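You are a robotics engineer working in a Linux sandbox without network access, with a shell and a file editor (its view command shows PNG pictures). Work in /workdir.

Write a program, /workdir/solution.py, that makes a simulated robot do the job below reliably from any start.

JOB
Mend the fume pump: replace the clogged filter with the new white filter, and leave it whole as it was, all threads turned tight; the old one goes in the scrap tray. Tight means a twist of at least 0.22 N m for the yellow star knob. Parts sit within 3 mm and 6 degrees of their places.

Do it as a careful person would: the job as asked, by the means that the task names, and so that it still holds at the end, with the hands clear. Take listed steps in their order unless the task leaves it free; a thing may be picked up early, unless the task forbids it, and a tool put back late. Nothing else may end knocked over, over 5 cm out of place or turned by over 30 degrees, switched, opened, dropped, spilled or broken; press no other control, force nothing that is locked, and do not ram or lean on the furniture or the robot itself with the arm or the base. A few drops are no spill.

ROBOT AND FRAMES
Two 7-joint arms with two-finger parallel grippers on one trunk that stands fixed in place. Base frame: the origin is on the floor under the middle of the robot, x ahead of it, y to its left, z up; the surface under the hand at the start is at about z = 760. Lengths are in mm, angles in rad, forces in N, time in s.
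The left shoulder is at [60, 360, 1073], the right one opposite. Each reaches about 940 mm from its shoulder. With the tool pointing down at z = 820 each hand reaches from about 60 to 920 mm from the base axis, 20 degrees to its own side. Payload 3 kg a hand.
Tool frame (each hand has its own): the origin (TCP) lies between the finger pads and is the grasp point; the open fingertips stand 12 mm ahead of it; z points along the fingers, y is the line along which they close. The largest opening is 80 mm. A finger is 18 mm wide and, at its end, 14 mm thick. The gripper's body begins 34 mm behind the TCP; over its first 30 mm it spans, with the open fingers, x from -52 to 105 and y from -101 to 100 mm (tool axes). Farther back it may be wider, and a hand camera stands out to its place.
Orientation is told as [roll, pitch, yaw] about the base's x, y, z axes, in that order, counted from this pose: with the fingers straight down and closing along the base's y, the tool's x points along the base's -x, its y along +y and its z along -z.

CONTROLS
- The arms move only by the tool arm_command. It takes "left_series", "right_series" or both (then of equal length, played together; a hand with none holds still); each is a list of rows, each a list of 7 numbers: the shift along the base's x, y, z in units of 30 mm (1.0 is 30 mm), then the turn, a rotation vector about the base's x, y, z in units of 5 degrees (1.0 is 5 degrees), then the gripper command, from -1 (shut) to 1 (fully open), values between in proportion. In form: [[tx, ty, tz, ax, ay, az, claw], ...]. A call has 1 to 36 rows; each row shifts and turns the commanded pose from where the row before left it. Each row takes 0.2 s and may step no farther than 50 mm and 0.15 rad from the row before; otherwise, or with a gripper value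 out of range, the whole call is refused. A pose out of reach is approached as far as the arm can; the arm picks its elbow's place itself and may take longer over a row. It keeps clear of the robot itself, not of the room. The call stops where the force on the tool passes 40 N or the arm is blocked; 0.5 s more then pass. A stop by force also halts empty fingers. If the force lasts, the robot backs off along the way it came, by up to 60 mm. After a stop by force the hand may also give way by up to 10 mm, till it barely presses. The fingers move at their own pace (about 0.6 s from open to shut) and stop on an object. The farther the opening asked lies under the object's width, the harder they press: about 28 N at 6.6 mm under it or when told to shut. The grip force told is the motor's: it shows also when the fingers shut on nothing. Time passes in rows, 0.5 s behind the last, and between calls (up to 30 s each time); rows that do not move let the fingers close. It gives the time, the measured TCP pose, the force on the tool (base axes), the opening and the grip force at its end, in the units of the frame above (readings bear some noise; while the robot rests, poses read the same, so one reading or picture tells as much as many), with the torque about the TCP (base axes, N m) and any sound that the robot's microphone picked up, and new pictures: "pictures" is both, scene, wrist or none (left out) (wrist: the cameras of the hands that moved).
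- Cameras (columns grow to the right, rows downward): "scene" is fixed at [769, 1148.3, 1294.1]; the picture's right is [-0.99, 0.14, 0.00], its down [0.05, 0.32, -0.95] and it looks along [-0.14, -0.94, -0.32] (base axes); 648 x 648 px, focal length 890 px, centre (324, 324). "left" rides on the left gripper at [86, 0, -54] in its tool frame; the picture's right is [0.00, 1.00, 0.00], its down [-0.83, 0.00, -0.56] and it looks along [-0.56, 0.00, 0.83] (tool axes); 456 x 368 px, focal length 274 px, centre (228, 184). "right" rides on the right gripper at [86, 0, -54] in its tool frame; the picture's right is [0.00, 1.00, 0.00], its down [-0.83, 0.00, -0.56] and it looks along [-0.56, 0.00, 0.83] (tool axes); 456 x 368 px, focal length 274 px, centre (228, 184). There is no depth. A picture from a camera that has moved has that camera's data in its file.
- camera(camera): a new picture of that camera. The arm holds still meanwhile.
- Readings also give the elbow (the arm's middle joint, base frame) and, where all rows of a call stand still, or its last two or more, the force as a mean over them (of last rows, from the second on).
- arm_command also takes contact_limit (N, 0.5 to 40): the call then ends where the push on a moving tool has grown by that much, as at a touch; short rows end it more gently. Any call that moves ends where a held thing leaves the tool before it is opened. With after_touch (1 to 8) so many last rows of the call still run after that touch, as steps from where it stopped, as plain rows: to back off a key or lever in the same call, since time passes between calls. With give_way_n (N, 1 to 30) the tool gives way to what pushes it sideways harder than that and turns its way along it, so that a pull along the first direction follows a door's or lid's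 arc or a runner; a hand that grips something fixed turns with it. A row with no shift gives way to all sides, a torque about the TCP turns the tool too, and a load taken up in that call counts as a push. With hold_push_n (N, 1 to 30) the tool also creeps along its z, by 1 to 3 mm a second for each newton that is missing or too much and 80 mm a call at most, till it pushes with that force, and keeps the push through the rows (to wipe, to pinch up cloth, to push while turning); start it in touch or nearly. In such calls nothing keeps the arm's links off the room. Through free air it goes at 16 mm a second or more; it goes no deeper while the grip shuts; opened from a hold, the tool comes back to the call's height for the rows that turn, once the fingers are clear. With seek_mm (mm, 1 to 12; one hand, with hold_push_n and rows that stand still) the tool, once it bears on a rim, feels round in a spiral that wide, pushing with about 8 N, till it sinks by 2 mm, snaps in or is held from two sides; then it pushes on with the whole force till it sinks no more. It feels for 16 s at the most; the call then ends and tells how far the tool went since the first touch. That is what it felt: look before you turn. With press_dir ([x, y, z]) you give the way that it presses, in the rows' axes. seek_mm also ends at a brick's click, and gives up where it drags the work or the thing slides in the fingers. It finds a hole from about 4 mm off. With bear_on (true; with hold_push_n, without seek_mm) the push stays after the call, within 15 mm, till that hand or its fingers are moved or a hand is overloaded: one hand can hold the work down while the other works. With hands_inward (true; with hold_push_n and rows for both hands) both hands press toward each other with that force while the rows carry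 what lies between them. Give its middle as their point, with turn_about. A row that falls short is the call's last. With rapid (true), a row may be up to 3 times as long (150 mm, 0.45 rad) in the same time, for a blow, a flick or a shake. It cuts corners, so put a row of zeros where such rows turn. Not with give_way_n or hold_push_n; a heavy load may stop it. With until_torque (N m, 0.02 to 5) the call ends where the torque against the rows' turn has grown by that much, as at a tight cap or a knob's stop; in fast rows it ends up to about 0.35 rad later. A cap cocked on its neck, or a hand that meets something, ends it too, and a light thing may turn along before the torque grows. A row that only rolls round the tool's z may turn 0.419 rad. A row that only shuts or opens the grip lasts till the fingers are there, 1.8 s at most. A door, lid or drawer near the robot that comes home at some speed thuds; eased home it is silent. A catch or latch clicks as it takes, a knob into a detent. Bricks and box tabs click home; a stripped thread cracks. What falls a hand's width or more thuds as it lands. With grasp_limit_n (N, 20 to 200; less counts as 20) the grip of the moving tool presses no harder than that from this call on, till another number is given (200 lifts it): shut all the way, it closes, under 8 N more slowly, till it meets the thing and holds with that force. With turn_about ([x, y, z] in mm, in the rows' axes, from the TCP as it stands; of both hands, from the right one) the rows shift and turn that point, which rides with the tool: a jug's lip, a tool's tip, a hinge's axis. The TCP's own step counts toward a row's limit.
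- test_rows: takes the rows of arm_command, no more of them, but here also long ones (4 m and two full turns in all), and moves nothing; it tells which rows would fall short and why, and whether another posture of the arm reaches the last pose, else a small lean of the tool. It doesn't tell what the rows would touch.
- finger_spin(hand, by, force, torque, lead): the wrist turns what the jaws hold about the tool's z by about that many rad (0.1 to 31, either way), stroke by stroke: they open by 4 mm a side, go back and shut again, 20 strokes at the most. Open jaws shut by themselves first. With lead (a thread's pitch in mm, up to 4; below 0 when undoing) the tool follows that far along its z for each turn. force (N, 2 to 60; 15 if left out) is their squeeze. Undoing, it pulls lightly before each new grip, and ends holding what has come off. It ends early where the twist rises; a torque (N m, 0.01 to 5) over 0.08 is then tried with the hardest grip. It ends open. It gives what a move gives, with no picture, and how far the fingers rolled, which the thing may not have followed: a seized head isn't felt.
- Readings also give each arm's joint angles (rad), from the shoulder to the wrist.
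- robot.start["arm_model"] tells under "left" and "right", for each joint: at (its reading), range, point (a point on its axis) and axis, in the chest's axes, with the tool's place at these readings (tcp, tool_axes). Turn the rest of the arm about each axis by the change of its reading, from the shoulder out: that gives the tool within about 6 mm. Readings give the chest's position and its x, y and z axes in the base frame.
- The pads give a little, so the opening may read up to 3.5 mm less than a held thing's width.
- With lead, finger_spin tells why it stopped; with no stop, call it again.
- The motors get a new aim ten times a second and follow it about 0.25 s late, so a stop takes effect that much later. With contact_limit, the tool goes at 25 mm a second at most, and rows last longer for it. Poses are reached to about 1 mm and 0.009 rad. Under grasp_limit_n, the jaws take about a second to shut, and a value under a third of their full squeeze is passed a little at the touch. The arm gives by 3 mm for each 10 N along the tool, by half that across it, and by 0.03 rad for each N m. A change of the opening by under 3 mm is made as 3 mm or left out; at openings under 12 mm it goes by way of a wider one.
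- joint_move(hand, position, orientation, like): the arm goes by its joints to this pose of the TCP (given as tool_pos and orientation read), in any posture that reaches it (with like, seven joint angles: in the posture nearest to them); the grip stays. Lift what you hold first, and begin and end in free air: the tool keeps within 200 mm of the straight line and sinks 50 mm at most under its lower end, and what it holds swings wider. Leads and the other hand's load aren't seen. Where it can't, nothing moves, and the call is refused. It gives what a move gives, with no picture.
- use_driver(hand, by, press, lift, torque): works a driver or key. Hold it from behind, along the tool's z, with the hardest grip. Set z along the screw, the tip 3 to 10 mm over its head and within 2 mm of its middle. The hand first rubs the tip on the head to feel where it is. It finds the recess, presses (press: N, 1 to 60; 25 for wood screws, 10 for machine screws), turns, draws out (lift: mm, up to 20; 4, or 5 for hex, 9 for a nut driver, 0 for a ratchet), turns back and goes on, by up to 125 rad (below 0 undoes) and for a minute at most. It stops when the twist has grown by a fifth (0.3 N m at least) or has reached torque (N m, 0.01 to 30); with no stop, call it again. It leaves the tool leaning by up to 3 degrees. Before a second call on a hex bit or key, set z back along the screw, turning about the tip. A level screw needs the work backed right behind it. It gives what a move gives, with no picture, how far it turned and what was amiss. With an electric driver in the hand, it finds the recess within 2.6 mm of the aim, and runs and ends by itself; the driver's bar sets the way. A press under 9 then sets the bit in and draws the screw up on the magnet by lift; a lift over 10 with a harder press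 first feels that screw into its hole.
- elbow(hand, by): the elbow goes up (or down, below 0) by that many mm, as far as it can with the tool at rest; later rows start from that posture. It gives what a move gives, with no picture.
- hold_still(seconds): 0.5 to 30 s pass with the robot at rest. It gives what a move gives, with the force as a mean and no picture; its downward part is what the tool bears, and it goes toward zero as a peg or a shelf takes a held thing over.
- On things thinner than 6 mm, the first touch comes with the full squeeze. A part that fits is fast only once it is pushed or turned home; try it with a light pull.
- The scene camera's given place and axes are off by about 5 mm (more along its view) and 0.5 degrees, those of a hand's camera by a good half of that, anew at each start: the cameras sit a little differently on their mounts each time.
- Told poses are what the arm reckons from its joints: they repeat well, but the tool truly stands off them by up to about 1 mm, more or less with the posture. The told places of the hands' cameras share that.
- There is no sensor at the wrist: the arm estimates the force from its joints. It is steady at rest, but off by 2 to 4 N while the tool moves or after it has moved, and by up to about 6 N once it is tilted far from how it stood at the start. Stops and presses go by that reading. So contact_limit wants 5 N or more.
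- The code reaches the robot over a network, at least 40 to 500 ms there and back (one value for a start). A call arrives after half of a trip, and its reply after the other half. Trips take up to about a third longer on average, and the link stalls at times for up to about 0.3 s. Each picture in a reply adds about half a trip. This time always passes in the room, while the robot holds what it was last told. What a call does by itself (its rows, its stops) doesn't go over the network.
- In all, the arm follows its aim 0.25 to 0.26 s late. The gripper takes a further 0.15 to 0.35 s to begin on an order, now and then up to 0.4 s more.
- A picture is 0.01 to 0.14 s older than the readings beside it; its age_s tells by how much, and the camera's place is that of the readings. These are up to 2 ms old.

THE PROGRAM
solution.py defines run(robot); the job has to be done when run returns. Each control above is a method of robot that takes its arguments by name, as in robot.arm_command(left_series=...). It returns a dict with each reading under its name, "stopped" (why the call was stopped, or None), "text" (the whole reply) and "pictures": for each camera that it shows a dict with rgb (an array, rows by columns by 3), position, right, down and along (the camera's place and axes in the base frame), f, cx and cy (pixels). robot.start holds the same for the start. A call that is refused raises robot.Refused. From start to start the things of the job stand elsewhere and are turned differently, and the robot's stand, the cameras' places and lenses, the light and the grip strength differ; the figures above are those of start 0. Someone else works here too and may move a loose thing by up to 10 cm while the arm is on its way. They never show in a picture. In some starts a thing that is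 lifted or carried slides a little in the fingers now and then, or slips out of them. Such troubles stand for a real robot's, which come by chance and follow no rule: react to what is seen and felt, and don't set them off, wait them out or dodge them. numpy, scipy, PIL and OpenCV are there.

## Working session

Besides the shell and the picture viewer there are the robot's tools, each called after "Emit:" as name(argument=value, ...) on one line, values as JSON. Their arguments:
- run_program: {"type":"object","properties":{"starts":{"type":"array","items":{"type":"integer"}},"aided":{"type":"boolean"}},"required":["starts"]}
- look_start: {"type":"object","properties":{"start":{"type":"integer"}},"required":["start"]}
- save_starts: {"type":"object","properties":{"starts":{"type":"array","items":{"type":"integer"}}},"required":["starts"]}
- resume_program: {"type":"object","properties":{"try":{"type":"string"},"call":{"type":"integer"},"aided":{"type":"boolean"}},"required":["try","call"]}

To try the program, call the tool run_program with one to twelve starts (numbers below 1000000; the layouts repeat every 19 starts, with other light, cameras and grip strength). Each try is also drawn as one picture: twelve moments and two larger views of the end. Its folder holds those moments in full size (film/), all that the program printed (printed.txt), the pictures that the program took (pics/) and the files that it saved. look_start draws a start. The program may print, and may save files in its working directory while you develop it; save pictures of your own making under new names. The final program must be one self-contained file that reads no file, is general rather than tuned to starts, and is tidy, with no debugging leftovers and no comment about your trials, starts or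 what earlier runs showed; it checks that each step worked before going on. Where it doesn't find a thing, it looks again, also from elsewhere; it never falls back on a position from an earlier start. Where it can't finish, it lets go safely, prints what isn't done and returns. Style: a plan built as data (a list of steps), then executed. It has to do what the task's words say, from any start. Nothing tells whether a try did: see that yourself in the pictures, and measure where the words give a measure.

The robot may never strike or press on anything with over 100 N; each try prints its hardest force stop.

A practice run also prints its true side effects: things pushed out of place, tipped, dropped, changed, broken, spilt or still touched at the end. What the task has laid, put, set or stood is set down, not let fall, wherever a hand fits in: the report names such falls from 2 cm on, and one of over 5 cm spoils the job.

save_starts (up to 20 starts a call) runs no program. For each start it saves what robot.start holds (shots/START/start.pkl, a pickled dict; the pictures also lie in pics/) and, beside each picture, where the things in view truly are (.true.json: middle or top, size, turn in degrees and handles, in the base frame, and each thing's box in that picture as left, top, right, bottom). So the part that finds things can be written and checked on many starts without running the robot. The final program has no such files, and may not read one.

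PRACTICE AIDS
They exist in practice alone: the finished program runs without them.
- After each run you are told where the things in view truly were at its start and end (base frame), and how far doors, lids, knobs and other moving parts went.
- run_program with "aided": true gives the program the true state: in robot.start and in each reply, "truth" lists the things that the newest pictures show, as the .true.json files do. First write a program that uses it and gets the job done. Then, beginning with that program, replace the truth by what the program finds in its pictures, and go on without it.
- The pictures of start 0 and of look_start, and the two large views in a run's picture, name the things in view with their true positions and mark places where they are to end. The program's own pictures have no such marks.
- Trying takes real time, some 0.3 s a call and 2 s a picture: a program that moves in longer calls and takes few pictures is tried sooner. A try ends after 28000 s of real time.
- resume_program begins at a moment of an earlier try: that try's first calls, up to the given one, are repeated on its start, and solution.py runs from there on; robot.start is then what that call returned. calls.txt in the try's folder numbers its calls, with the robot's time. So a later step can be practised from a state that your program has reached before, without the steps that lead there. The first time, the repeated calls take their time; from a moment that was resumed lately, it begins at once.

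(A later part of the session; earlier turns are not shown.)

```bash
cd /workdir/dev; cat p3_job.py
```

```text
# ---------------------------------------------------------------- the job

SEEN, FOUND = 0.45, 0.58     # ratings that count where a thing is expected, and anywhere else
TRIES = 7                    # for each step
HOVER = 45.0                 # height over a grip from which the last look is taken
SURVEY_HEIGHT = 1090.0
LOOKOUTS = grid((660, 480, 860), (-80, 250, -420), (BENCH,))
ROUND_ABOUT = np.array([(0, 0, 0), (0, -160, 0), (0, 160, 0), (130, 0, 0), (0, -340, 0)])
ANY_LEAN = (0, 15, -15, 22, 30, -30, -40, -48)
THREAD = 2200.0              # about as far as the knob turns from the start of its thread till it is home
LAST_STRETCH = 500.0         # so far from home the knob is turned on in short steps
TIGHT = 0.38                 # twist to turn the knob to: well over what is asked, as the readings are noisy


class Gauge:
    """Judges the twist on the knob from the noisy readings at the ends of the strokes."""

    def __init__(self, arm):
        self.arm, self.readings = arm, [0.0]
        self.stops = 0         # strokes in a row that the robot has stopped; their readings tell nothing

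    def read(self):
        self.stops = self.stops + 1 if self.arm.stopped else 0
        if not self.arm.stopped:
            self.readings.append(self.arm.read("ft_torque")[2])

    def last(self, count):
        """The last readings, over those of the open hand and of the knob running free."""
        zero = max(np.median(self.arm.idle[-9:]), np.clip(np.median(self.readings), 0, 0.15))
        return np.array(self.readings[-count:]) - zero

    def mean(self, count):
        return self.last(count).sum() / count

    @property
    def rising(self):
        return self.stops > 0 or self.last(10).max() > 0.3 or max(self.mean(1), self.mean(2), self.mean(3)) > 0.13

    @property
    def tight(self):
        return self.mean(2) > TIGHT + 0.15 or self.mean(4) > TIGHT or self.mean(8) > TIGHT - 0.07


class Job:
    def __init__(self, robot):
        self.arms = [Arm(robot, "right"), Arm(robot, "left")]
        self.at_work = set(self.arms)
        self.ready = set()     # the hands whose cameras are calibrated
        self.where = {}        # the pose of each thing whose place is known and that is in no hand
        self.lost = {}         # the place where each missing part was last
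        self.bench = np.empty((0, 3))   # free places on the bench: x, y and the room round them
        self.unwound = 0.0     # how far the knob is turned back from home
        self.on_thread = True
        self.failures = 0      # of the present step

    # -- what is where

    def seat(self, part):
        """The pose of a part on the stud."""
        rise = PUMP.pitch * np.clip(self.unwound, 0, THREAD) / 360 if part is KNOB else 0
        return self.where[PUMP].shifted((part.seat + rise) * UP)

    def goal(self, part):
        return self.where[TRAY].shifted(TRAY.floor * UP) if part is OLD else self.seat(part)

    def on_stud(self, place):
        return apart(place, self.where[PUMP].p) < 25 and place[2] > BENCH + PUMP.top + 2

    def seated(self, part):
        return part in self.where and self.on_stud(self.where[part].p)

    def in_tray(self, part):
        middle = self.where[TRAY].local(self.where[part].place(part.height / 2 * UP)) if part in self.where else None
        return middle is not None and np.all(np.abs(middle) < TRAY.inside)

    def holder(self, part):
        return next((arm for arm in self.arms if arm.held is part), None)

    def parts(self, but=None):
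        """The poses of all the parts whose place is known, in a hand or not."""
        poses = {thing: pose for thing, pose in self.where.items() if isinstance(thing, Part)}
        poses.update({arm.held: arm.load for arm in self.arms if arm.held})
        return {part: pose for part, pose in poses.items() if part is not but}

    def note(self, base, pose, trust=0.5):
        """Takes over a new sighting of the pump or the tray, together with the parts that it bears."""
        old = self.where[base]
        if apart(old.p, pose.p) < 2.5:
            pose = upright(old.p + trust * (pose.p - old.p), BENCH, pose.heading)
        borne = filter(self.seated if base is PUMP else self.in_tray, self.parts())
        self.where.update({part: pose @ old.inverse() @ self.where[part] for part in borne})
        self.where[base] = pose

    # -- getting about

    def safe_height(self, arm, part=None):
        """The height of the tool point at which the hand and its load pass over everything."""
        part = part or arm.held
        if part is None:
            return BENCH + KNOB.seat + KNOB.height + 30
        hang = arm.tool.p[2] - arm.foot if part is arm.held else part.grip_height
        return BENCH + PUMP.height + hang + 22

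    def go_over(self, arm, goal):
        here = arm.stance
        dip = max(stance.p[2] - stance.underside[:, 2].min() for stance in (here, goal))
        z = max(self.safe_height(arm), BENCH + PUMP.height + dip + 18)
        if apart(here.p, goal.p) < 12 and abs(here.yaw - goal.yaw) < 15:
            arm.move(goal)
        else:
            arm.move(*[stance.at_least(z) for stance in (here, goal) if stance.p[2] < z - 2], goal)

    def travel(self, arm, goal):
        """Brings a hand to a stance over the top of everything, with the other hand out of the way."""
        for other in self.at_work - {arm}:
            self.go_over(other, other.home)
        self.at_work = {arm}
        if arm.wound_up and apart(arm.tool.p, goal.p) > 12:
            self.go_over(arm, arm.home)
            arm.unwind()
        self.go_over(arm, goal)

    def nearest_arms(self, place):
        """The hands in order of preference for a place; one that holds a part stays in charge."""
        return sorted(self.arms, key=lambda arm: (arm.held is None, apart(arm.shoulder, place) - 50 * arm.sense))

    # -- looking

    def survey(self, place):
        arm = self.nearest_arms(place)[0]
        self.travel(arm, arm.watching(at_height(place, BENCH), SURVEY_HEIGHT))
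        return arm.look()

    def search(self, thing, places, allowed):
        """Looks for a standing thing from above each of the places in turn, till it is found."""
        rests = [upright((0, 0), BENCH, heading) for heading in headings(thing)]
        for place in places:
            view = self.survey(place).past(self.parts(but=thing))
            if thing is not PUMP:   # its label is as yellow as the tray
                view.blank(self.where[PUMP].place(PUMP.solid))
            pose, rating = best(seek_wide([variant], thing, rests, allowed) for variant in view.variants())
            if rating > (SEEN if thing is PUMP else FOUND):
                return pose
        raise Trouble(f"the {thing.name} is nowhere to be seen")

    def look_round(self, part, place):
        """Looks at a place from two sides for a part that may lie in any way.  Gives its pose and the rating."""
        arm, views = self.nearest_arms(place)[0], []
        if arm not in self.ready:
            self.prepare(arm)
        for swing in (-35, 65):
            yaw = arm.bearing(place) + arm.sense * swing
            self.travel(arm, arm.watching(at_height(place, BENCH + 30), 1030, yaw, slant=27))
            views.append(arm.look())
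        loose = {other: pose for other, pose in self.parts().items() if not self.seated(other)}
        return seek_fallen(views, part, place, self.where[PUMP], loose)

    def locate(self, part, last):
        """The pose of a part that has been moved or has fallen; it is sought where it was last, then round about."""
        for place in last + ROUND_ABOUT:
            pose, rating = self.look_round(part, place)
            if rating > SEEN and apart(pose.p, place) > 90:
                pose, rating = self.look_round(part, pose.p)
            if rating > FOUND:
                pose = upright(pose.p, pose.p[2], pose.heading) if pose.tilt < 7 else pose
                gap = lowest(part, pose) - BENCH
                return pose.shifted(-gap * UP) if gap < 1.5 else pose
        raise Trouble(f"the {part.name} is nowhere to be seen")

    def find_lost(self):
        for part, last in list(self.lost.items()):
            self.where[part] = self.locate(part, last)
            del self.lost[part]

    def look_afresh(self, part):
        self.lost[part] = self.where.pop(part).p
        self.find_lost()

    def sight_base(self, view, base):
        """Tells whether a picture shows the pump or the tray about where it was, and notes its place."""
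        pose, rating = seek_near(view.past(self.parts()), base, self.where[base])
        if rating > SEEN:
            self.note(base, pose)
        return rating > SEEN

    def find_base_again(self, base):
        last = self.where[base].p
        self.note(base, self.search(base, last + ROUND_ABOUT, lambda places: apart(places, last) < 170))

    def sight(self, arm, part):
        """Checks in a close look whether a part is about where it should be; if not, finds it again."""
        view, before = arm.look(), self.where[part]
        pump_seen = self.seated(part) and self.sight_base(view, PUMP)
        pose, rating = seek_near(view, part, self.where[part])
        if rating > SEEN - 0.12 * pump_seen:
            centred = pump_seen and part.bore < 5 and pose.tilt < 1 and apart(pose.p, self.where[PUMP].p) < 3
            self.where[part] = upright(self.where[PUMP].p, pose.p[2], pose.heading) if centred else pose
            return apart(before.p, pose.p) < 8
        if self.seated(part) and not pump_seen:
            self.find_base_again(PUMP)
        if apart(self.where[part].p, before.p) < 8:
            self.look_afresh(part)
        return False

    def sight_held(self, arm):
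        """Checks how the part lies between the fingers.  Gives the picture."""
        view = arm.look()
        pose, rating = seek_held(view, arm.held, arm.load)
        if rating > SEEN:
            arm.in_hand = arm.tool.inverse() @ pose
        return view

    def approach(self, arm, base):
        """Carries the held part up to the pump or the tray, and checks where both are."""
        for _ in range(3):
            lean = arm.carrying(arm.load.p, 0).lean
            self.travel(arm, arm.watching(self.where[base].place(base.mark), self.safe_height(arm),
                                          lean=lean, slant=max(lean, 0) + base.slant))
            if self.sight_base(self.sight_held(arm), base):
                return
            self.find_base_again(base)
        raise Trouble(f"the {base.name} does not stay in its place")

    def calibrate_hand(self, arm):
        """Learns how the hand's camera sits on its mount, from views of the pump from several sides."""
        label = self.where[PUMP].place((-5, 50, PUMP.top))
        stack = [part for part in (KNOB, COVER, DISC, OLD) if self.seated(part)]
        top = [part for part in stack[:1] if np.linalg.norm(self.where[part].p - self.seat(part).p) < 1.5]
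        sightings = []
        for swing, z in ((165, 985), (15, 1010), (-60, 975), (110, 1020), (-20, 1000)):
            yaw, lean = arm.bearing(label) + arm.sense * swing, 6 if swing < 90 else -15
            self.travel(arm, arm.watching(label, z, yaw, lean, slant=22 + lean))
            picture = arm.look()
            for thing in (PUMP, *top):
                views = picture.past(self.parts() if thing is PUMP else {}).variants()
                pose, rating, view = best((*seek_near(view, thing, self.where[thing], 18), view) for view in views)
                if rating < SEEN:
                    break
                sightings.append((view, thing, pose))
            if sum(thing is PUMP for _, thing, _ in sightings) == 3:
                arm.mount, pose = calibrate(sightings)
                self.note(PUMP, pose, trust=1)
                return
        self.find_base_again(PUMP)
        raise Trouble("the pump is not clearly seen from all sides")

    def prepare(self, arm):
        """Gets a hand ready for work: calibrates its camera and maps the free bench on its side of the pump."""
        self.calibrate_hand(arm)
        self.travel(arm, arm.watching(self.where[PUMP].p + (0, -100 - 300 * arm.sense, 0), SURVEY_HEIGHT))
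        self.bench = np.r_[self.bench, free_bench(arm.look())]
        self.ready.add(arm)

    # -- choosing how to stand

    def handy_yaw(self, arm, place):
        """The yaw to prefer over a place; it changes from try to try."""
        return arm.bearing(place) + arm.sense * (0, 0, 50, -40)[self.failures % 4]

    def low_over_clutter(self, stance):
        """Tells whether the hand's body comes close to the bench where that is not known to be free."""
        low = stance.underside[stance.underside[:, 2] < BENCH + 20]
        return any(np.all(apart(self.bench, point) > 5) for point in low)

    def first_clear(self, arm, part, stances, pose):
        """The first of the stances for a part at a pose that is in reach and clear of all things, or None."""
        on_stud, z = self.on_stud(pose.p), self.safe_height(arm, part)
        points = [there.place(thing.solid) for thing, there in self.where.items()
                  if thing is not part and not (on_stud and self.seated(thing))]
        points = np.concatenate(points if on_stud else points + [self.where[PUMP].place(PUMP.stud)])
        beside = points[points[:, 2] > lowest(part, pose) + 3]
        spread = part.opening(pose.upside_down) / 2 + 18
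        fingers = ((-12, -spread, -34), (12, spread, FINGERTIP))
        return next((stance for stance in sorted(stances, key=self.low_over_clutter)
                     if arm.reaches(stance, stance.at_least(z)) and stance.underside[:, 2].min() > BENCH + 6
                     and stance.clearance(points, HAND_BODY) > 7 and stance.clearance(beside, fingers) > 4), None)

    def grip_stance(self, arm, part, pose, leans, yaw=None):
        """The handiest stance in which to take a part at a pose, or None.

        A part on its side is taken across its axis, the knob best by its flats, and an overturned part by its foot.
        """
        def awkwardness(stance):
            in_hand = stance.pose.inverse() @ pose
            lean = righting_lean(in_hand)
            lean, wish = (wrap(180 - lean), 15) if pose.upside_down else (lean, part.leans[0])
            tilt_left = abs(lean - bearable(lean, BENCH + part.grip_height))
            return max(tilt_left - 10, 0) + 0.25 * abs(stance.lean) + 0.3 * abs(lean - wish) \
                + 80 * abs(in_hand.R[1, 2]) + 0.01 * abs(stance.yaw - yaw) + 40 * (stance.yaw not in square)

        yaw = self.handy_yaw(arm, pose.p) if yaw is None else yaw
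        yaws = square = arm.yaws(pose.p)
        on_side = 35 < pose.tilt < 160
        if on_side or part is KNOB:
            first, period = (direction(pose.R[:, 2]), 180) if on_side else (pose.heading, 60)
            square = np.arange(yaws[0] + (first - yaws[0]) % period, yaws[-1], period)
            yaws = square if on_side else np.r_[square, yaws]
< truncated lines 300-332 >
...     """A place on free bench for the held part, from which it can go on to its goal."""
        part, room = arm.held, self.bench[:, 2]
        cost = apart(self.bench, self.where[PUMP].p) + 4 * np.maximum(95 - room, 0)
        cost += 100 * (arm.sense * (self.bench[:, 1] - self.where[PUMP].p[1]) > 0)
        free = (room > 55) & (arm.sense * self.bench[:, 1] < 250)
        for thing, pose in self.where.items():
            if not self.seated(thing):
                cost += 4 * np.maximum(70 + part.height + thing.height - apart(self.bench, pose.p), 0)
                free &= apart(self.bench, pose.p) > part.radius + thing.radius + 45
        for xy in self.bench[free][np.argsort(cost[free])][::5]:
            pose = upright(xy, BENCH)
            if self.put_stance(arm, pose.p) and self.choose_grip(part, pose, self.goal(part)):
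                return pose.p
        raise Trouble(f"there is no free place for the {part.name}")

    # -- taking and letting go

    def take(self, part, goal=None):
        """Closes a hand on a part, after a close look at it; gives that hand."""
        for _ in range(6):
            pose = self.where[part]
            arm, stance = self.choose_grip(part, pose, goal) or (None, None)
            if arm is None:
                self.make_room(part)
                continue
            unready = set(self.arms if pose.upside_down else [arm]) - self.ready
            if unready:
                self.prepare(unready.pop())
                continue
            arm.opening = part.opening(pose.upside_down)
            self.travel(arm, stance.raised(HOVER))
            stance = self.sight(arm, part) and self.grip_stance(arm, part, self.where[part], [stance.lean], stance.yaw)
            if stance:
                self.travel(arm, stance.raised(HOVER - 15))
                if not arm.feel(stance.p[2], force=8):
                    raise Trouble(f"the hand met something on its way down to the {part.name}")
                self.grip(arm, part)
                return arm
        raise Trouble(f"the {part.name} does not stay in its place")

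    def make_room(self, part):
        """Sets aside a loose part that is in the way of a part that no hand can take."""
        for other, pose in sorted(self.parts(but=part).items(), key=lambda item: apart(item[1].p, self.where[part].p)):
            loose = not (self.seated(other) or self.in_tray(other))
            if self.failures and loose and apart(pose.p, self.where[part].p) < 140 and self.choose_grip(other, pose):
                return self.set_aside(other)
        raise Trouble(f"no hand can take the {part.name} as it lies")

    def grip(self, arm, part):
        arm.grip(part, self.where[part], self.where[part].upside_down)
        del self.where[part]

    def release(self, arm, place):
        """Opens the hand on a part that stands at a place."""
        self.where[arm.held] = upright(place, place[2], arm.load.heading)
        arm.let_go()

    def leave(self, arm, z):
        """Lets go of a part that rests at height z, lifts the hand off it and checks how it stands."""
        part, tilt = arm.held, arm.load.tilt
        self.release(arm, at_height(arm.load.p, z))
        arm.move(arm.stance.raised(HOVER))
        if tilt > 10:
            self.look_afresh(part)
        else:
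            self.sight(arm, part)

    def hold(self, part, goal=None):
        """Gives the hand that holds a part clear of the stud, taking the part up first if need be."""
        arm = self.holder(part) or self.take(part, goal)
        rise = BENCH + PUMP.height + 8 - arm.foot
        if self.on_stud(arm.load.p) and rise > 3 and not arm.feel(arm.tool.p[2] + rise, force=10, step=5):
            raise Trouble(f"the {part.name} does not come off the stud")
        return arm

    def turn_over(self, giver):
        """Passes a part that is held by its foot to the other hand, fingertips to fingertips.  Gives that hand."""
        part, taker = giver.held, next(arm for arm in self.arms if arm is not giver)
        offer = Stance(at_height(self.where[PUMP].p + (-60, -150, 0), 1050), 90 * giver.sense, 90)
        self.travel(giver, replace(offer, lean=0))
        giver.move(offer)
        giver.settle()
        meet = Stance(giver.load.place(max(part.grip_height, part.foot_grip + FINGERTIP + 4) * UP), -offer.yaw, 90)
        self.at_work.add(taker)
        taker.opening = part.opening()
        taker.move(replace(meet.backed_off(140), lean=0), meet.backed_off(140), meet.backed_off(30))
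        taker.play(taker.stance.towards(meet, 4), contact_limit=8)
        taker.grip(part, giver.load)
        giver.let_go()
        giver.move(offer.backed_off(60))
        self.travel(taker, replace(meet, lean=righting_lean(taker.in_hand)))
        return taker

    def line_up(self, arm, place, rise, yaw=None):
        """Holds the part upright so far over a place, however it lies in the fingers.  Gives the picture taken."""
        def go(rise, yaw):
            stance = self.put_stance(arm, place, yaw)
            if stance is None:
                raise Trouble(f"the {arm.held.name} cannot be brought to its place as it is held")
            self.travel(arm, stance.raised(rise))

        go(rise + 12, yaw)
        view = self.sight_held(arm)
        go(rise, arm.stance.yaw)
        return view

    def lower(self, arm, z, slack=0.0):
        """Lowers the held part till it rests, and tells whether its foot is then down at height z."""
        return arm.feel(arm.tool.p[2] + z + slack - arm.foot, below=slack + 8) and bool(arm.stopped)

    def set_down(self, arm, z):
        if not self.lower(arm, z, slack=8):
            raise Trouble(f"the {arm.held.name} does not come to rest where it should")
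        self.leave(arm, z)

    def put_on_stud(self, arm, yaw=None):
        """Lowers the held part over the stud until it rests on its seat."""
        self.approach(arm, PUMP)
        seat = self.seat(arm.held).p
        self.line_up(arm, seat, BENCH + PUMP.height + 10 - seat[2], yaw)
        for _ in range(3):
            if self.lower(arm, seat[2]):
                return
            if not arm.stopped:
                break
            self.sight_held(arm)
            if arm.load.p[2] > seat[2] + 2.5:
                arm.send([arm.aim] * 2, hold_push_n=8, seek_mm=4, press_dir=[0, 0, -1])
            if abs(arm.load.p[2] - seat[2]) < 2.5:
                return
        raise Trouble(f"the {arm.held.name} does not go down the stud to its seat")

    def fetch(self, part):
        """Gives the hand that holds a part for its goal.  If need be, the part is first stood on free bench."""
        if self.holder(part) or not self.choose_grip(part, self.where[part], self.goal(part)):
            self.set_aside(part)
        return self.hold(part, self.goal(part))

    # -- turning the knob

    def knob_lean(self, arm):
        return next(lean for lean in KNOB.leans if np.ptp(self.stroke_range(arm, lean)) > 100 or lean == KNOB.leans[-1])

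    def stroke(self, arm, by, **options):
        """Turns the held knob on its thread, giving way to the stud.  A long stroke also shows where that is."""
        before = arm.tool.p
        turned = arm.twist(by, give_way_n=2, **options)
        self.unwound += turned
        if abs(turned) > 100:
            self.note(PUMP, upright((before + arm.tool.p) / 2, BENCH, self.where[PUMP].heading))

    def regrip(self, arm, yaw):
        """Lets go of the knob on the stud, turns the hand by whole lobes towards a yaw and takes the knob again."""
        here, seat = arm.stance.yaw, self.seat(KNOB).p
        self.release(arm, seat)
        arm.twist(np.copysign((abs(yaw - here) + 5) // 60 * 60, yaw - here),
                  Stance(seat + KNOB.grip_height * UP, here, self.knob_lean(arm)))
        self.grip(arm, KNOB)

    def lifts_off(self, arm):
        """Pulls lightly at the knob; it stays in the raised hand if it is off its thread."""
        start = arm.stance
        self.on_thread = not arm.feel(start.p[2] + 14, force=6, step=1.5)
        if self.on_thread:
            arm.move(start)
        else:
            self.unwound = THREAD
        return not self.on_thread

    def start_thread(self, arm):
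        """Sets the held knob on the stud and turns it under a light push until its thread has caught."""
        low, high = self.stroke_range(arm, self.knob_lean(arm))
        self.put_on_stud(arm, high)
        self.stroke(arm, max(low - arm.stance.yaw, -150), rate=6, hold_push_n=4, until_torque=0.35)
        if self.lifts_off(arm):
            raise Trouble(f"the {KNOB.name} has not caught the thread")

    # -- the steps of the plan

    def find(self, thing):
        """Finds one of the things that stand about at the start."""
        if thing is PUMP:
            self.where = {PUMP: self.search(PUMP, LOOKOUTS, lambda places: places[:, 0] > 0)}
            self.where.update({part: self.seat(part) for part in (OLD, DISC, COVER, KNOB)})
            for arm in self.arms:
                arm.back = self.where[PUMP].p[0] + 180
            self.prepare(self.arms[0])
            return
        pump = self.where[PUMP].p
        sides = [pump + (0, -230, 0), pump + (0, 230, 0)][::1 if thing is NEW else -1]
        self.where[thing] = self.search(thing, [*sides, *LOOKOUTS],
                                        lambda places: (apart(places, pump) > 70) & (apart(places, pump) < 450))

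    def unscrew(self, knob):
        if not self.holder(knob) and not self.seated(knob):
            self.on_thread, self.unwound = False, THREAD
            return
        arm = self.holder(knob) or self.take(knob, self.seat(knob))
        low, high = self.stroke_range(arm, self.knob_lean(arm))
        for _ in range(int(2 * THREAD / max(high - low, 60))):
            self.stroke(arm, high - arm.stance.yaw)
            if self.unwound > THREAD - 200 and self.lifts_off(arm):
                return
            self.regrip(arm, low)
        raise Trouble(f"the {knob.name} does not come off its thread")

    def set_aside(self, part):
        """Stands a part upright on free bench.  One that lies on its side may need more than one go."""
        for _ in range(4):
            arm = self.hold(part)
            if arm.by_foot:
                arm = self.turn_over(arm)
            self.line_up(arm, self.parking(arm), 35)
            self.set_down(arm, BENCH)
            if self.where[part].tilt < 3:
                return
        raise Trouble(f"the {part.name} does not stand upright")

    def discard(self, part):
        if not self.in_tray(part):
            arm = self.fetch(part)
            self.approach(arm, TRAY)
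            view = self.line_up(arm, self.goal(part).p, 40)
            if seek_near(view.past(self.parts()), TRAY, self.where[TRAY])[1] < SEEN:
                raise Trouble(f"the {TRAY.name} is not under the {part.name}")
            self.set_down(arm, BENCH + TRAY.floor)
        if not self.in_tray(part):
            raise Trouble(f"the {part.name} is not in the {TRAY.name}")

    def install(self, part):
        arm = self.fetch(part)
        self.put_on_stud(arm)
        self.leave(arm, self.seat(part).p[2])
        if np.linalg.norm(self.where[part].p - self.seat(part).p) > 3 or self.where[part].tilt > 5:
            raise Trouble(f"the {part.name} does not sit in its place")

    def screw_on(self, knob):
        if not self.on_thread:
            self.start_thread(self.fetch(knob))
        arm = self.holder(knob) or self.take(knob, self.seat(knob))
        low, high = self.stroke_range(arm, self.knob_lean(arm))
        gauge = Gauge(arm)
        while not gauge.tight:
            if self.unwound < -THREAD / 2 or gauge.stops > 12:
                raise Trouble(f"the {knob.name} does not come tight")
            if arm.stance.yaw < low + 5:
                self.regrip(arm, high)
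            if gauge.rising:   # the hand no longer gives way, so that it keeps the pump in its place
                self.unwound += arm.twist(-4, until_torque=0.35)
            else:
                self.stroke(arm, -min(max(20, self.unwound - LAST_STRETCH), arm.stance.yaw - low), until_torque=0.35)
            gauge.read()
        if self.unwound > LAST_STRETCH:
            self.unscrew(knob)
            raise Trouble(f"the {knob.name} went tight before it was home")
        self.leave(arm, self.seat(knob).p[2])

    def let_go(self, _):
        """Puts down whatever is in a hand, and gives up what is lost."""
        self.lost.clear()
        for arm in self.arms:
            if arm.held is KNOB and self.on_thread:
                self.release(arm, self.seat(KNOB).p)
            elif arm.held and self.failures < 2:
                self.set_aside(arm.held)
            elif arm.held:
                arm.feel(BENCH)
                self.release(arm, arm.load.p)

    def withdraw(self, _):
        for arm in self.at_work:
            self.go_over(arm, arm.home)

    # -- carrying out a plan

    def recover(self):
        """Gets the empty hands clear and finds what has been lost, ready for another try."""
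        for arm in self.at_work:
            if arm.has_lost_hold():
                self.lost[arm.held], arm.held = arm.tool.p, None
            if not arm.held:
                arm.jaws(80)
                arm.move(arm.stance.at_least(self.safe_height(arm)))
        self.find_lost()

    def carry_out(self, plan):
        """Takes the steps in their order, each in several tries if need be.  Gives those that are left undone."""
        for number, step in enumerate(plan):
            for self.failures in range(TRIES):
                try:
                    if self.failures:
                        self.recover()
                    step.action(self, step.thing)
                    break
                except Trouble as trouble:
                    print(f"Trouble with the step '{step.aim}': {trouble}.")
            else:
                return plan[number:]
        return []


Step = namedtuple("Step", "aim action thing")

PLAN = [
    Step("find the pump", Job.find, PUMP),
    Step("find the scrap tray", Job.find, TRAY),
    Step("find the new filter", Job.find, NEW),
    Step("unscrew the knob", Job.unscrew, KNOB),
    Step("set the knob aside", Job.set_aside, KNOB),
    Step("set the cover aside", Job.set_aside, COVER),
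    Step("set the clamp disc aside", Job.set_aside, DISC),
    Step("put the clogged filter in the scrap tray", Job.discard, OLD),
    Step("fit the new filter", Job.install, NEW),
    Step("put the clamp disc back", Job.install, DISC),
    Step("put the cover back", Job.install, COVER),
    Step("screw the knob on tight", Job.screw_on, KNOB),
]
RETREAT = [
    Step("put down what is held", Job.let_go, None),
    Step("take the hands away", Job.withdraw, None),
]


def run(robot):
    job = Job(robot)
    undone = job.carry_out(PLAN) + job.carry_out(RETREAT)
    print("Not done: " + "; ".join(step.aim for step in undone) + "." if undone else "The pump is mended.")
```

```bash
cd /workdir/dev; sed -n 296,336p p3_job.py; awk 'length>120{print FILENAME": "FNR": "length}' p1_vision.py p2_motion.py p3_job.py; python3 -m pyflakes clean.py 2>&1 | head
```

```text
        if on_side or part is KNOB:
            first, period = (direction(pose.R[:, 2]), 180) if on_side else (pose.heading, 60)
            square = np.arange(yaws[0] + (first - yaws[0]) % period, yaws[-1], period)
            yaws = square if on_side else np.r_[square, yaws]
        point = pose.place((part.foot_grip - FINGERTIP if pose.upside_down else part.grip_height) * UP)
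        stances = [Stance(point, angle, lean).tips_over(lowest(part, pose) + 4.5) for lean in leans for angle in yaws]
        stances = [stance for stance in stances if stance.clearance(pose.place(part.solid), HAND_BODY) > 3]
        return self.first_clear(arm, part, sorted(stances, key=awkwardness), pose)

    def put_stance(self, arm, place, yaw=None):
        """A stance in which the held part stands at a place, or None."""
        yaw = self.handy_yaw(arm, place) if yaw is None else yaw
        stances = (arm.carrying(place, angle) for angle in sorted(arm.yaws(place), key=lambda angle: abs(angle - yaw)))
        return self.first_clear(arm, arm.held, stances, upright(place, place[2]))

    def stroke_range(self, arm, lean):
        """The lowest and highest yaw between which a hand can turn the knob, a whole number of lobes apart."""
        place = at_height(self.where[PUMP].p, BENCH + KNOB.seat + KNOB.grip_height)
        yaws = [yaw for yaw in arm.yaws(place) if arm.reaches(Stance(place, yaw, lean))] or [0]
        return yaws[0], yaws[0] + (yaws[-1] - yaws[0] + 1) // 60 * 60

    def choose_grip(self, part, pose, goal=None):
        """The hand and stance with which to take a part at a pose (and bring it straight to a goal), or None."""
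        if goal:
            choices = [(lean,) for lean in part.leans if pose.tilt < 3]
        else:
            choices = [part.leans if self.on_stud(pose.p) else ANY_LEAN]
        for arm in self.nearest_arms((goal or pose).p):
            for leans in choices:
                stance = self.grip_stance(arm, part, pose, leans)
                if stance and (not goal or self.grip_stance(arm, part, goal, leans)
                               and (part is not KNOB or np.ptp(self.stroke_range(arm, *leans)) > 100)):
                    return arm, stance
        return None

    def parking(self, arm):
        """A place on free bench for the held part, from which it can go on to its goal."""
        part, room = arm.held, self.bench[:, 2]
        cost = apart(self.bench, self.where[PUMP].p) + 4 * np.maximum(95 - room, 0)
        cost += 100 * (arm.sense * (self.bench[:, 1] - self.where[PUMP].p[1]) > 0)
        free = (room > 55) & (arm.sense * self.bench[:, 1] < 250)
python3.13: No module named pyflakes
```

```bash
cd /workdir/dev; sed -n 1,330p p1_vision.py
```

```text
"""Mend the fume pump: swap the clogged filter for the new one and close the pump again.

Lengths are in mm, angles in degrees, forces in N and torques in N m.  Every thing is found
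in the hand cameras by fitting its outline to the picture.  The job is the list PLAN at the end.
"""
import copy
from collections import namedtuple
from dataclasses import dataclass, replace

import cv2
import numpy as np
from scipy.ndimage import map_coordinates
from scipy.optimize import least_squares
from scipy.spatial.transform import Rotation

BENCH = 760.0
UP = np.array([0.0, 0.0, 1.0])


# ---------------------------------------------------------------- geometry

def turn(axis, degrees):
    return Rotation.from_rotvec(degrees * np.asarray(axis, float), degrees=True).as_matrix()


def unit(v):
    return v / np.maximum(np.linalg.norm(v, axis=-1, keepdims=True), 1e-9)


def wrap(angle, period=360.0):
    return (angle + period / 2) % period - period / 2


def direction(v):
    return np.degrees(np.arctan2(v[1], v[0]))


def at_height(xy, z):
    return np.array([xy[0], xy[1], z], float)


def apart(a, b):
    """The distance of two places as seen from above."""
    return np.linalg.norm(np.asarray(a)[..., :2] - np.asarray(b)[..., :2], axis=-1)


def grid(*axes):
    return np.stack(np.meshgrid(*axes, indexing="ij"), -1).reshape(-1, len(axes)).astype(float)


@dataclass
class Pose:
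    """A frame: R holds its axes as columns, p is its origin."""
    R: np.ndarray
    p: np.ndarray

    def __matmul__(self, other):
        return Pose(self.R @ other.R, self.R @ other.p + self.p)

    def inverse(self):
        return Pose(self.R.T, -self.R.T @ self.p)

    def place(self, points):
        return np.asarray(points, float) @ self.R.T + self.p

    def local(self, points):
        return (np.asarray(points, float) - self.p) @ self.R

    def shifted(self, by):
        return Pose(self.R, self.p + by)

    def halfway(self, other):
        half_turn = Rotation.from_rotvec(Rotation.from_matrix(other.R @ self.R.T).as_rotvec() / 2)
        return Pose(half_turn.as_matrix() @ self.R, (self.p + other.p) / 2)

    @property
    def tilt(self):
        return np.degrees(np.arccos(np.clip(self.R[2, 2], -1, 1)))

    @property
    def upside_down(self):
        return self.tilt > 120

    @property
    def heading(self):
        return direction(self.R[:, 0])


def upright(xy, z, heading=0.0):
    return Pose(turn(UP, heading), at_height(xy, z))


# ---------------------------------------------------------------- the things

# Points on a thing's edges.  The sign is 1 where its tone falls outwards, 0 where it may also rise.
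Edges = namedtuple("Edges", "points tangents outward sign")


def joined(pieces):
    return Edges(*map(np.concatenate, zip(*pieces)))


def only(edges, keep):
    return Edges(*(column[keep] for column in edges))


def circle(radius, height, count, centre=(0, 0), sign=1):
    phi = np.linspace(0, 2 * np.pi, count, endpoint=False)
    outward = np.stack([np.cos(phi), np.sin(phi), 0 * phi], 1)
    return Edges(at_height(centre, height) + radius * outward, np.cross(UP, outward), outward, np.full(count, sign))


def rectangle(x0, x1, y0, y1, height, count=14):
    corners = np.array([(x0, y0, height), (x1, y0, height), (x1, y1, height), (x0, y1, height)], float)
    sides = np.roll(corners, -1, 0) - corners
    points = corners[:, None] + np.linspace(0.08, 0.92, count)[:, None] * sides[:, None]
    tangents = np.repeat(unit(sides), count, 0)
    return Edges(points.reshape(-1, 3), tangents, np.cross(tangents, UP), np.ones(4 * count))


def lowest(thing, pose):
    return pose.place(thing.solid)[:, 2].min()


class Pump:
    """Its frame lies on the bench under the stud, with y along the housing."""
    name, tone, height, radius = "fume pump", "not red", 151.0, 55.0
    top, pitch = 55.7, 1.0
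    mark, slant = (0, 10, top), 20.0   # the point to watch past a held part, and the slant to watch it at
    core = (("yellow", grid((-12, -28, 4), (78, 56, 99), (top,))),
            ("red", np.r_[grid((20, 38), (55, 75, 95), (top,)), grid((-42, 42), (-34, 34), (top,))]))
    solid = np.r_[grid(np.linspace(-52, 52, 11), np.linspace(-55, 129, 19), (top,)), circle(40, 66, 24).points]
    stud = grid((0,), (0,), np.linspace(66, height, 10))

    def outline(self, eye):
        """The label, the four screws and the near side of the base ring."""
        screws = [circle(2.6, self.top, 10, xy) for xy in grid((-42, 42), (-45, 105))]
        ring = circle(38.9, self.top, 80)
        near = np.sum((eye - ring.points) * ring.outward, 1) > 5
        return joined([rectangle(-34.3, 9.9, 49.6, 105.9, self.top), only(ring, near), *screws])


class Tray:
    name, tone, height, radius = "scrap tray", "yellow", 19.0, 60.0
    floor, inside = 2.0, (25.0, 33.0, 33.0)
    mark, slant = (0, 0, 0), 14.0
    core = (("yellow", grid((0, -32, -16, 16, 32), (0, -40, -20, 20, 40), (height,))),)
    rim, foot = rectangle(-46, 46, -53.5, 53.5, height), rectangle(-46, 46, -53.5, 53.5, 0)
    solid = rim.points

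    def outline(self, eye):
        """The foot of the walls that face the eye, and the rim of the others."""
        near = np.sum((eye - self.rim.points) * self.rim.outward, 1) > 0
        return joined([only(self.rim, ~near), only(self.foot, near)])


@dataclass(frozen=True)
class Drum:
    """A piece of a part: a cylinder about the part's axis, or a six-lobed star."""
    radius: float
    low: float
    high: float
    lobe: float = 0.0
    glass: bool = False

    def reach(self, points):
        return self.radius + self.lobe * np.cos(6 * np.arctan2(points[..., 1], points[..., 0]))

    def contains(self, points, margin):
        return (np.hypot(points[..., 0], points[..., 1]) < self.reach(points) - margin) \
            & (points[..., 2] > self.low + margin) & (points[..., 2] < self.high - margin)

    def rim(self, count):
        radial = circle(1, 0, count).points
        return self.reach(radial)[:, None] * radial

    def outline(self, eye):
        rim = self.rim(60 if self.lobe else 40)
        tangents = unit(np.roll(rim, -1, 0) - np.roll(rim, 1, 0))
        outward = np.cross(tangents, UP)
        facing = np.sum((eye - rim) * outward, 1)
        pieces = []
        for height, end in ((self.low, -1), (self.high, 1)):
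            side_seen, end_seen = facing > 0, end * (eye[2] - height) > 0
            edges = Edges(rim + height * UP, tangents, outward + end * UP, 1 - (side_seen & end_seen | self.glass))
            pieces.append(only(edges, (side_seen | end_seen) & (end < 0 or not self.glass)))
        heights = np.arange(self.low + 2, self.high - 1.5, 3.5)[:, None]
        for i in np.flatnonzero(facing * np.roll(facing, -1) < 0):
            j = (i + 1) % len(rim)
            flank = rim[i] + (rim[j] - rim[i]) * facing[i] / (facing[i] - facing[j])
            pieces.append(Edges(flank + heights * UP, UP + 0 * heights, outward[i] + 0 * heights,
                                np.full(len(heights), 1 - self.glass)))
        return joined(pieces)


@dataclass(frozen=True, eq=False)
class Part:
    """A part of the stack on the stud.  Its frame lies at its foot.

    It is held by its second drum, and by its first when it lies upside down.
    """
    name: str
    tone: str            # the picture channel in which it stands out
    drums: tuple
    bore: float          # radius of the hole through it
    seat: float          # height of its foot over the bench when it sits on the pump
    tilts: tuple         # at which it can come to rest
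    grip_height: float   # of the tool point over its foot
    grip_width: float
    leans: tuple         # of the tool, in order of preference
    foot_grip: float     # how far the fingertips pass its foot when it lies upside down

    @property
    def height(self):
        return self.drums[-1].high

    @property
    def radius(self):
        return max(drum.radius + drum.lobe for drum in self.drums)

    @property
    def core(self):
        drum = self.drums[1]
        heights = np.linspace(drum.high, drum.low, 5)[[1, 3]]
        return ((self.tone, np.concatenate([circle(0.7 * (drum.radius - drum.lobe), z, 6).points for z in heights])),)

    @property
    def solid(self):
        return np.concatenate([drum.rim(24) + z * UP for drum in self.drums
                               for z in np.linspace(drum.low, drum.high, 2 + int(drum.high - drum.low) // 15)])

    def width(self, by_foot):
        return 2 * self.drums[0].radius if by_foot else self.grip_width

    def opening(self, by_foot=False):
        return min(self.width(by_foot) + 20, 80)

    def rests(self, level, tilts=None, step=12):
        """The poses over the origin in which it can lie on a level."""
        poses = [Pose(turn(UP, heading) @ turn((1, 0, 0), tilt), np.zeros(3)) for tilt in tilts or self.tilts
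                 for heading in (range(0, 360, step) if tilt % 180 else headings(self))]
        return [pose.shifted((level - lowest(self, pose)) * UP) for pose in poses]

    def blocks(self, points, margin):
        return np.any([drum.contains(points, margin) for drum in self.drums if not drum.glass], 0)

    def outline(self, eye):
        edges = joined([drum.outline(eye) for drum in self.drums])
        rays = unit(eye - edges.points)[:, None] * np.arange(0.7, 50, 0.7)[:, None]
        hidden = self.blocks(edges.points[:, None] + rays, 0.2).any(1) \
            | self.blocks(edges.points + (0.5, 0.5, 0) * edges.outward, -0.1)
        on_itself = self.blocks((edges.points + 0.5 * edges.outward)[:, None] - rays, 0).any(1)
        edges = edges._replace(sign=edges.sign * ~on_itself * (self.tone != "metal"))
        edges = only(edges, ~hidden & ((edges.sign > 0) | (self.tone != "yellow")))
        if self.bore and not -5 < eye[2] < self.height + 5:
            end = np.clip(eye[2], self.drums[1].low * self.drums[0].glass, self.height)
            return joined([edges, circle(self.bore, end, 16, sign=int(self.tone == "metal"))])
        return edges


PUMP, TRAY = Pump(), Tray()
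KNOB = Part("yellow star knob", "yellow", (Drum(8.3, 0, 11), Drum(15.3, 11, 21.4, lobe=2.2)), bore=0, seat=141,
            tilts=(0, 58, 90, 180), grip_height=17, grip_width=32, leans=(0, 15), foot_grip=8)
COVER = Part("clear cover", "dark", (Drum(35.3, 0, 65, glass=True), Drum(13.4, 63.8, 80.5)), bore=3.8, seat=60,
             tilts=(0, 90, 147, 180), grip_height=81, grip_width=27, leans=(0, 15), foot_grip=20)
DISC = Part("clamp disc", "metal", (Drum(21.6, 0, 3), Drum(9.25, 3, 13.7)), bore=3.85, seat=110,
            tilts=(0, 180), grip_height=16.5, grip_width=18, leans=(0, 15), foot_grip=5)
OLD = Part("clogged filter", "dark", (Drum(25.7, 0, 2.5), Drum(25, 2.5, 40.8), Drum(25.7, 40.8, 43.3)), bore=13.7,
           seat=66, tilts=(0, 90), grip_height=47, grip_width=51, leans=(30,), foot_grip=12)
NEW = replace(OLD, name="white filter")


# ---------------------------------------------------------------- pictures

EDGE_FLOOR = {"yellow": 0.06, "not red": 0.025, "dark": 0.01, "metal": 0.01}


def sample(image, uv):
    """Bilinear values of a one-channel image at pixel places (..., 2)."""
    return map_coordinates(image, [uv[..., 1] - 0.5, uv[..., 0] - 0.5], order=1, mode="nearest")


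def pick(image, uv):
    """Nearest values of an image at pixel places; places outside get those of the border."""
    rows, columns = image.shape[:2]
    return image[np.clip(uv[..., 1], 0, rows - 1).astype(int), np.clip(uv[..., 0], 0, columns - 1).astype(int)]


def slope(image):
    soft = cv2.GaussianBlur(image, (0, 0), 1.0)
    return np.dstack([cv2.Sobel(soft, cv2.CV_32F, 1, 0), cv2.Sobel(soft, cv2.CV_32F, 0, 1)]) / 8


class View:
    """One picture of a hand camera, with the tool's pose at that moment.

    The mount holds three shifts and three turns by which the camera stands off its told pose.
    """

    def __init__(self, picture, tool, gap, mount):
        self.focal, self.centre = float(picture["f"]), np.array([picture["cx"], picture["cy"]], float)
        axes = np.column_stack([picture[key] for key in ("right", "down", "along")]).astype(float)
        self.told = Pose(Rotation.from_matrix(axes).as_matrix(), np.array(picture["position"], float))
        self.tool, self.eye, self.calibrated = tool, self.mounted(mount), mount.any()
        self.split_colours(cv2.GaussianBlur(np.asarray(picture["rgb"], np.float32), (0, 0), 0.7))
        self.clear = np.pad(np.ones(np.subtract(self.grey.shape, 4), np.uint8), 2)
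        for side in (-1, 1):
            for xs, ys, zs in (((-10, 10), (-1, 16), (-7.5, 13)), ((-12, 12), (4, 17), (-10, -4)),
                               ((-12, 12), (6, 28), (-36, -9))):
                self.blank(tool.place(grid(xs, side * (gap / 2 + np.array(ys)), zs)))

    def split_colours(self, rgb):
        """Makes channels that tell the things apart whatever the light and the colour cast."""
        white = np.median(rgb[rgb.sum(2) >= np.percentile(rgb.sum(2), 85)], axis=0)
        rgb = rgb / np.clip(white / white.mean(), 0.88, 1.12) / max(white.mean(), 120)
        r, g, b = np.moveaxis(rgb, 2, 0)
        total, self.grey = r + g + b + 0.12, rgb.mean(2)
        yellow = np.clip(3 * (np.minimum(r, 1.3 * g) - b - np.maximum(r - 1.6 * g, 0)) / total, 0, 1)
        self.tones = {"yellow": yellow, "not red": g - 0.85 * r,
                      "dark": -np.sqrt(self.grey + 0.05), "metal": -self.grey}
        self.slopes = {name: slope(tone) for name, tone in self.tones.items()}
        self.colours = {"yellow": yellow > 0.35, "red": r - 1.15 * np.maximum(g, b) > 0.04 * total,
                        "dark": self.grey < 0.7, "metal": (rgb.std(2) < 0.03 * total) & (self.grey > 0.12)}

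    def mounted(self, mount):
        return self.told @ Pose(Rotation.from_rotvec(mount[3:], degrees=True).as_matrix(), mount[:3])

    def variants(self):
        """This view and, if its camera is not calibrated yet, copies from other places along its line of sight."""
        for by in (0,) if self.calibrated else (0, -5, 5, -10, 10, -15, 15):
```

```bash
cd /workdir/dev; sed -n 331,580p p1_vision.py
```

```text
            view = copy.copy(self)
            view.eye = self.eye.shifted(by * self.eye.R[:, 2])
            yield view

    def blank(self, points):
        cv2.fillConvexPoly(self.clear, cv2.convexHull(self.project(points).astype(np.int32)), 0)

    def past(self, parts):
        """This view without the pixels that the parts (a dict of their poses) hide."""
        view = copy.copy(self)
        view.clear = self.clear.copy()
        for part, pose in parts.items():
            for drum in part.drums:
                if not drum.glass:
                    rims = [circle(drum.radius + drum.lobe + 1.5, z, 16).points for z in (drum.low, drum.high)]
                    view.blank(pose.place(np.concatenate(rims)))
        return view

    def project(self, points, eye=None):
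        seen = (eye or self.eye).local(points)
        return self.centre + self.focal * seen[..., :2] / np.maximum(seen[..., 2:], 1.0)

    def on_level(self, uv, z):
        """The places at height z that these pixels show."""
        rays = np.c_[(uv - self.centre) / self.focal, np.ones(len(uv))] @ self.eye.R.T
        return self.eye.p + rays * (z - self.eye.p[2]) / np.minimum(rays[:, 2:], -1e-3)

    def outline(self, thing, pose):
        """A thing's edges in the picture: their points in its frame, pixels, outward normals and signs."""
        edges = thing.outline(pose.local(self.eye.p))
        uv, ahead, outside = (self.project(pose.place(edges.points + 0.1 * step))
                              for step in (0, edges.tangents, edges.outward))
        normal = unit(ahead - uv)[:, ::-1] * (1, -1)
        normal[np.sum(normal * (outside - uv), 1) < 0] *= -1
        return edges.points, uv, normal, edges.sign

    def match(self, thing, pose, reach):
        """Pairs a thing's outline with the picture's edges within so many pixels.

        Gives the paired points, their pixels, normals and weights, and the share of the outline that fits.
        """
        points, uv, normal, sign = self.outline(thing, pose)
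        offsets = np.arange(-reach - 1, reach + 1.01, 0.5)
        profile = sample(self.tones[thing.tone], uv[:, None] + offsets[:, None] * normal[:, None])
        fall = profile[:, :-2] - profile[:, 2:]
        fall = np.where(sign[:, None] > 0, fall, np.abs(fall))
        before, here, after, offsets = fall[:, :-2], fall[:, 1:-1], fall[:, 2:], offsets[2:-2]
        peak = (here >= before) & (here > after) & (here > EDGE_FLOOR[thing.tone])
        edge = np.arange(len(uv)), np.argmax(peak * np.sqrt(np.abs(here)) * np.exp(-(offsets / reach) ** 2), 1)
        offset = offsets[edge[1]] + 0.25 * (before - after)[edge] / np.minimum(before - 2 * here + after, -1e-6)[edge]
        weight = (0.6 + 0.4 * sign) * pick(self.clear, uv)
        found = peak[edge] & (weight > 0)
        share = weight[found & (np.abs(offset) < 1.1)].sum() / max(weight.sum(), 0.3 * len(uv))
        return (points[found], (uv + offset[:, None] * normal)[found], normal[found], weight[found]), share

    def misses(self, pairs, pose, eye=None):
        points, uv, normal, weight = pairs
        return weight * np.sum((self.project(pose.place(points), eye) - uv) * normal, 1)


# ---------------------------------------------------------------- finding things

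NO_SHIFT = np.zeros((1, 3))


def solve(misses, unknowns):
    """Least squares in which far misses (pixels) count little and each unknown is held near 0 +- 1."""
    def residuals(x):
        miss = misses(x)
        return np.r_[np.sign(miss) * np.sqrt(0.5 * np.log1p((miss / 0.6) ** 2)), x]

    return least_squares(residuals, unknowns, max_nfev=20).x


def fit(views, thing, start, spread, axes):
    """Fits a thing's outline; spread tells how far it may shift along and turn about the axes."""
    pivot, unknowns, pose = start.place(0.8 * thing.height * UP), np.zeros(6), start

    def posed(unknowns):
        change = unknowns * spread
        R = Rotation.from_rotvec(axes @ change[3:], degrees=True).as_matrix()
        return Pose(R @ start.R, R @ (start.p - pivot) + pivot + axes @ change[:3])

    for reach in (5, 3, 2):
        pairs = {view: view.match(thing, pose, reach)[0] for view in views}
        unknowns = solve(lambda x: np.concatenate([view.misses(pairs[view], posed(x)) for view in views]), unknowns)
        pose = posed(unknowns)
    return pose


def coloured(view, thing, pose, shifts):
    """Those shifts of a pose at which the picture has the thing's colours."""
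    for colour, points in thing.core:
        uv = view.project(pose.place(points) + shifts[:, None])
        shown = pick(view.clear, uv) > 0
        shifts = shifts[(pick(view.colours[colour], uv) & shown).sum(1) > 0.75 * np.maximum(shown.sum(1), 2)]
    return shifts


def rate(view, thing, pose, shifts):
    """How well the picture's edges show the thing at each shift of a pose, from 0 to 1."""
    points, _, normal, sign = view.outline(thing, pose.shifted(shifts.mean(0)))
    uv = view.project(pose.place(points) + shifts[:, None])
    slopes = pick(view.slopes[thing.tone], uv)
    fall = -np.sum(slopes * normal, 2)
    fall = np.where(sign > 0, np.maximum(fall, 0), np.abs(fall))
    merit = fall / (fall + EDGE_FLOOR[thing.tone]) * (fall / (np.linalg.norm(slopes, axis=2) + 1e-6)) ** 4
    weight = (0.6 + 0.4 * sign) * pick(view.clear, uv)
    return np.sum(merit * weight, 1) / np.maximum(weight.sum(1), 0.3 * len(points))


def best(finds):
    return max(finds, key=lambda find: find[1])


def best_of(views, thing, guesses, spread, axes=np.eye(3)):
    """The best fitting pose near any of the guesses (pairs of a pose and its shifts), and its rating."""
    rated = []
    for pose, shifts in guesses:
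        for view in views:
            shifts = coloured(view, thing, pose, shifts)
        tiles = np.round(shifts / 60)
        for tile in np.unique(tiles, axis=0):
            some = shifts[(tiles == tile).all(1)]
            ratings = sum(rate(view, thing, pose, some) for view in views)
            rated.append((ratings.max(), pose.shifted(some[ratings.argmax()])))
    fits = [(None, 0.0)]
    for _, guess in sorted(rated, key=lambda pair: -pair[0])[:4 * len(views)]:
        pose = fit(views, thing, guess, spread, axes)
        rating = np.mean([(view.match(thing, pose, 2)[1], *rate(view, thing, pose, NO_SHIFT)) for view in views])
        fits.append((pose, rating - 0.05 * max(BENCH - 2.5 - lowest(thing, pose), 0)))
    return best(fits)


def headings(thing):
    """The headings at which a standing thing looks different."""
    return {PUMP: range(0, 360, 4), TRAY: range(0, 180, 6), KNOB: range(0, 60, 12)}.get(thing, (0,))


def seek_near(view, thing, pose, radius=10):
    """Looks for a thing close to where it should be."""
    steps = np.arange(-radius, radius + 0.1, 1.0)
    turns = headings(thing) if thing is KNOB else (0,)
    guesses = [(pose @ upright((0, 0), 0, angle), grid(steps, steps, (0,))) for angle in turns]
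    return best_of([view], thing, guesses, (5, 5, 0, 0, 0, 5))


def seek_wide(views, thing, rests, allowed):
    """Looks for a thing at rest in any of the ways given (poses over the origin), wherever it is allowed.

    One view takes the height and the tilt from the rest; more views measure them.
    """
    view, (colour, points) = views[0], thing.core[0]
    patches = view.colours[colour].astype(np.uint8)
    pixels = 2 * np.argwhere((patches * view.clear)[::2, ::2])[:, ::-1] + 0.5
    guesses = []
    for rest in rests:
        anchor = rest.place(points[0])
        shifts = view.on_level(pixels, anchor[2]) - anchor
        guesses.append((rest, shifts[allowed(rest.p + shifts) & (apart(anchor + shifts, view.eye.p) < 550)]))
    return best_of(views, thing, guesses, (8, 8, 3, 4, 4, 8) if len(views) > 1 else (8, 8, 0, 0, 0, 8))


def seek_fallen(views, part, place, pump, others):
    """Looks round a place for a part that lies on the bench or the pump, is perched on something or leans on it.

    It is not to be mistaken for any of the others, and counts as leaning only if that fits plainly better.
    """
    def near(centre, radius):
        return lambda places: apart(places, centre) < radius

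    past = [view.past(others) for view in views]
    pose, rating = best([seek_wide(past, part, part.rests(BENCH), near(place, 200)),
                         seek_wide(past, part, part.rests(BENCH + PUMP.top), near(pump.place((0, 37, 0)), 110))])
    finds = [(pose, rating)]
    if rating < 0.72:
        levels = BENCH + np.arange(15, PUMP.height + 2, 4)
        perched = [rest for level in levels for rest in part.rests(level, (0, 20), 45)]
        finds.append(seek_wide(views, part, perched, lambda places: near(place, 70)(places) | near(pump.p, 25)(places)))
    if 0.3 < rating < 0.72:
        leaning = part.rests(BENCH, range(15, max(part.tilts), 15))
        other, fits = seek_wide(past, part, leaning, near(pose.p, part.height + 15))
        finds.append((other, fits - 0.15))
    pose, rating = best(finds)
    on_pump = pose is not None and apart(pose.p, pump.p) < 60 and lowest(part, pose) > BENCH + PUMP.top - 3
    return pose, rating + 0.06 * on_pump   # less of an outline shows against the pump's dark ring


def seek_held(view, part, expected):
    """Looks for a part between the fingers.  It counts as slid or tipped only if that fits plainly better."""
    closing, axis = view.tool.R[:, 1], expected.R[:, 2]
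    axes = np.column_stack([np.cross(closing, axis), closing, axis])
    spin, drops = 5 * (part is KNOB), np.arange(-14, 2.1, 0.8)
    firm = best_of([view], part, [(expected, NO_SHIFT)], (0.7, 0.3, 0.1, 0.2, 0.3, spin), axes)
    slid = best_of([view], part, [(expected, drops[:, None] * axis)], (0.5, 0.3, 1, 0.2, 0.3, spin), axes)
    shifts = grid(np.arange(-8, 8.1, 0.8), (0,), drops) @ axes.T
    guesses = [(Pose(turn(closing, tip), view.tool.p) @ expected.shifted(-view.tool.p), shifts)
               for tip in range(-36, 37, 3)]
    tipped = best_of([view], part, guesses, (2, 0.3, 1, 0.3, 2, spin), axes)
    return (firm, slid, tipped)[np.argmax([firm[1], slid[1] - 0.05, tipped[1] - 0.13])]


def calibrate(sightings):
    """The camera's mount and the pump's pose that agree best with sightings (view, thing, pose) from several sides.

    A thing other than the pump is the topmost part on the stud, which shares the pump's axis.
    """
    rough = {thing: pose for _, thing, pose in sightings}
    origin = np.r_[np.zeros(6), rough[PUMP].p[:2], [pose.heading for pose in rough.values()]]
    spread = np.r_[3, 3, 3, 0.35, 0.35, 0.35, np.full(2 + len(rough), 20)]
    pairs = [view.match(thing, pose @ upright((0, 0), 0, 60 * round((rough[thing].heading - pose.heading) / 60)), 2)[0]
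             for view, thing, pose in sightings]

    def solution(unknowns):
        x = origin + spread * unknowns
        return x[:6], {thing: upright(x[6:8], rough[thing].p[2], heading) for thing, heading in zip(rough, x[8:])}

    def misses(unknowns):
        mount, poses = solution(unknowns)
        return np.concatenate([view.misses(some, poses[thing], view.mounted(mount))
                               for (view, thing, _), some in zip(sightings, pairs)])

    unknowns = least_squares(lambda x: np.r_[misses(x), x], 0 * spread).x
    for reach in (3, 2):
        mount, poses = solution(solve(misses, unknowns))
        for view, _, _ in sightings:
            view.eye = view.mounted(mount)
        pairs = [view.match(thing, poses[thing], reach)[0] for view, thing, _ in sightings]
    mount, poses = solution(solve(misses, unknowns))
    return mount, poses[PUMP]


def free_bench(view):
    """Rows of x, y and room: free places on the bench, each with its distance to the nearest thing or edge."""
    step, size = 5.0, 200
    steps = step * (np.arange(size) - size / 2)
    places = grid(steps, steps, (0,)) + at_height(view.eye.p, BENCH)
    even = cv2.GaussianBlur(view.grey, (0, 0), 1.0)
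    bare = (even > 0.55) & (np.linalg.norm(slope(even), axis=2) < 0.012) & ~view.colours["yellow"]
    bare = pick(bare * view.clear, view.project(places)).reshape(size, size)
    _, labels, sizes, _ = cv2.connectedComponentsWithStats(bare.astype(np.uint8), connectivity=4)
    bench = labels == 1 + sizes[1:, cv2.CC_STAT_AREA].argmax()
    room = step * cv2.distanceTransform(bench.astype(np.uint8), cv2.DIST_L2, 5).ravel()
    return np.c_[places[:, :2], room][room > 12]
```

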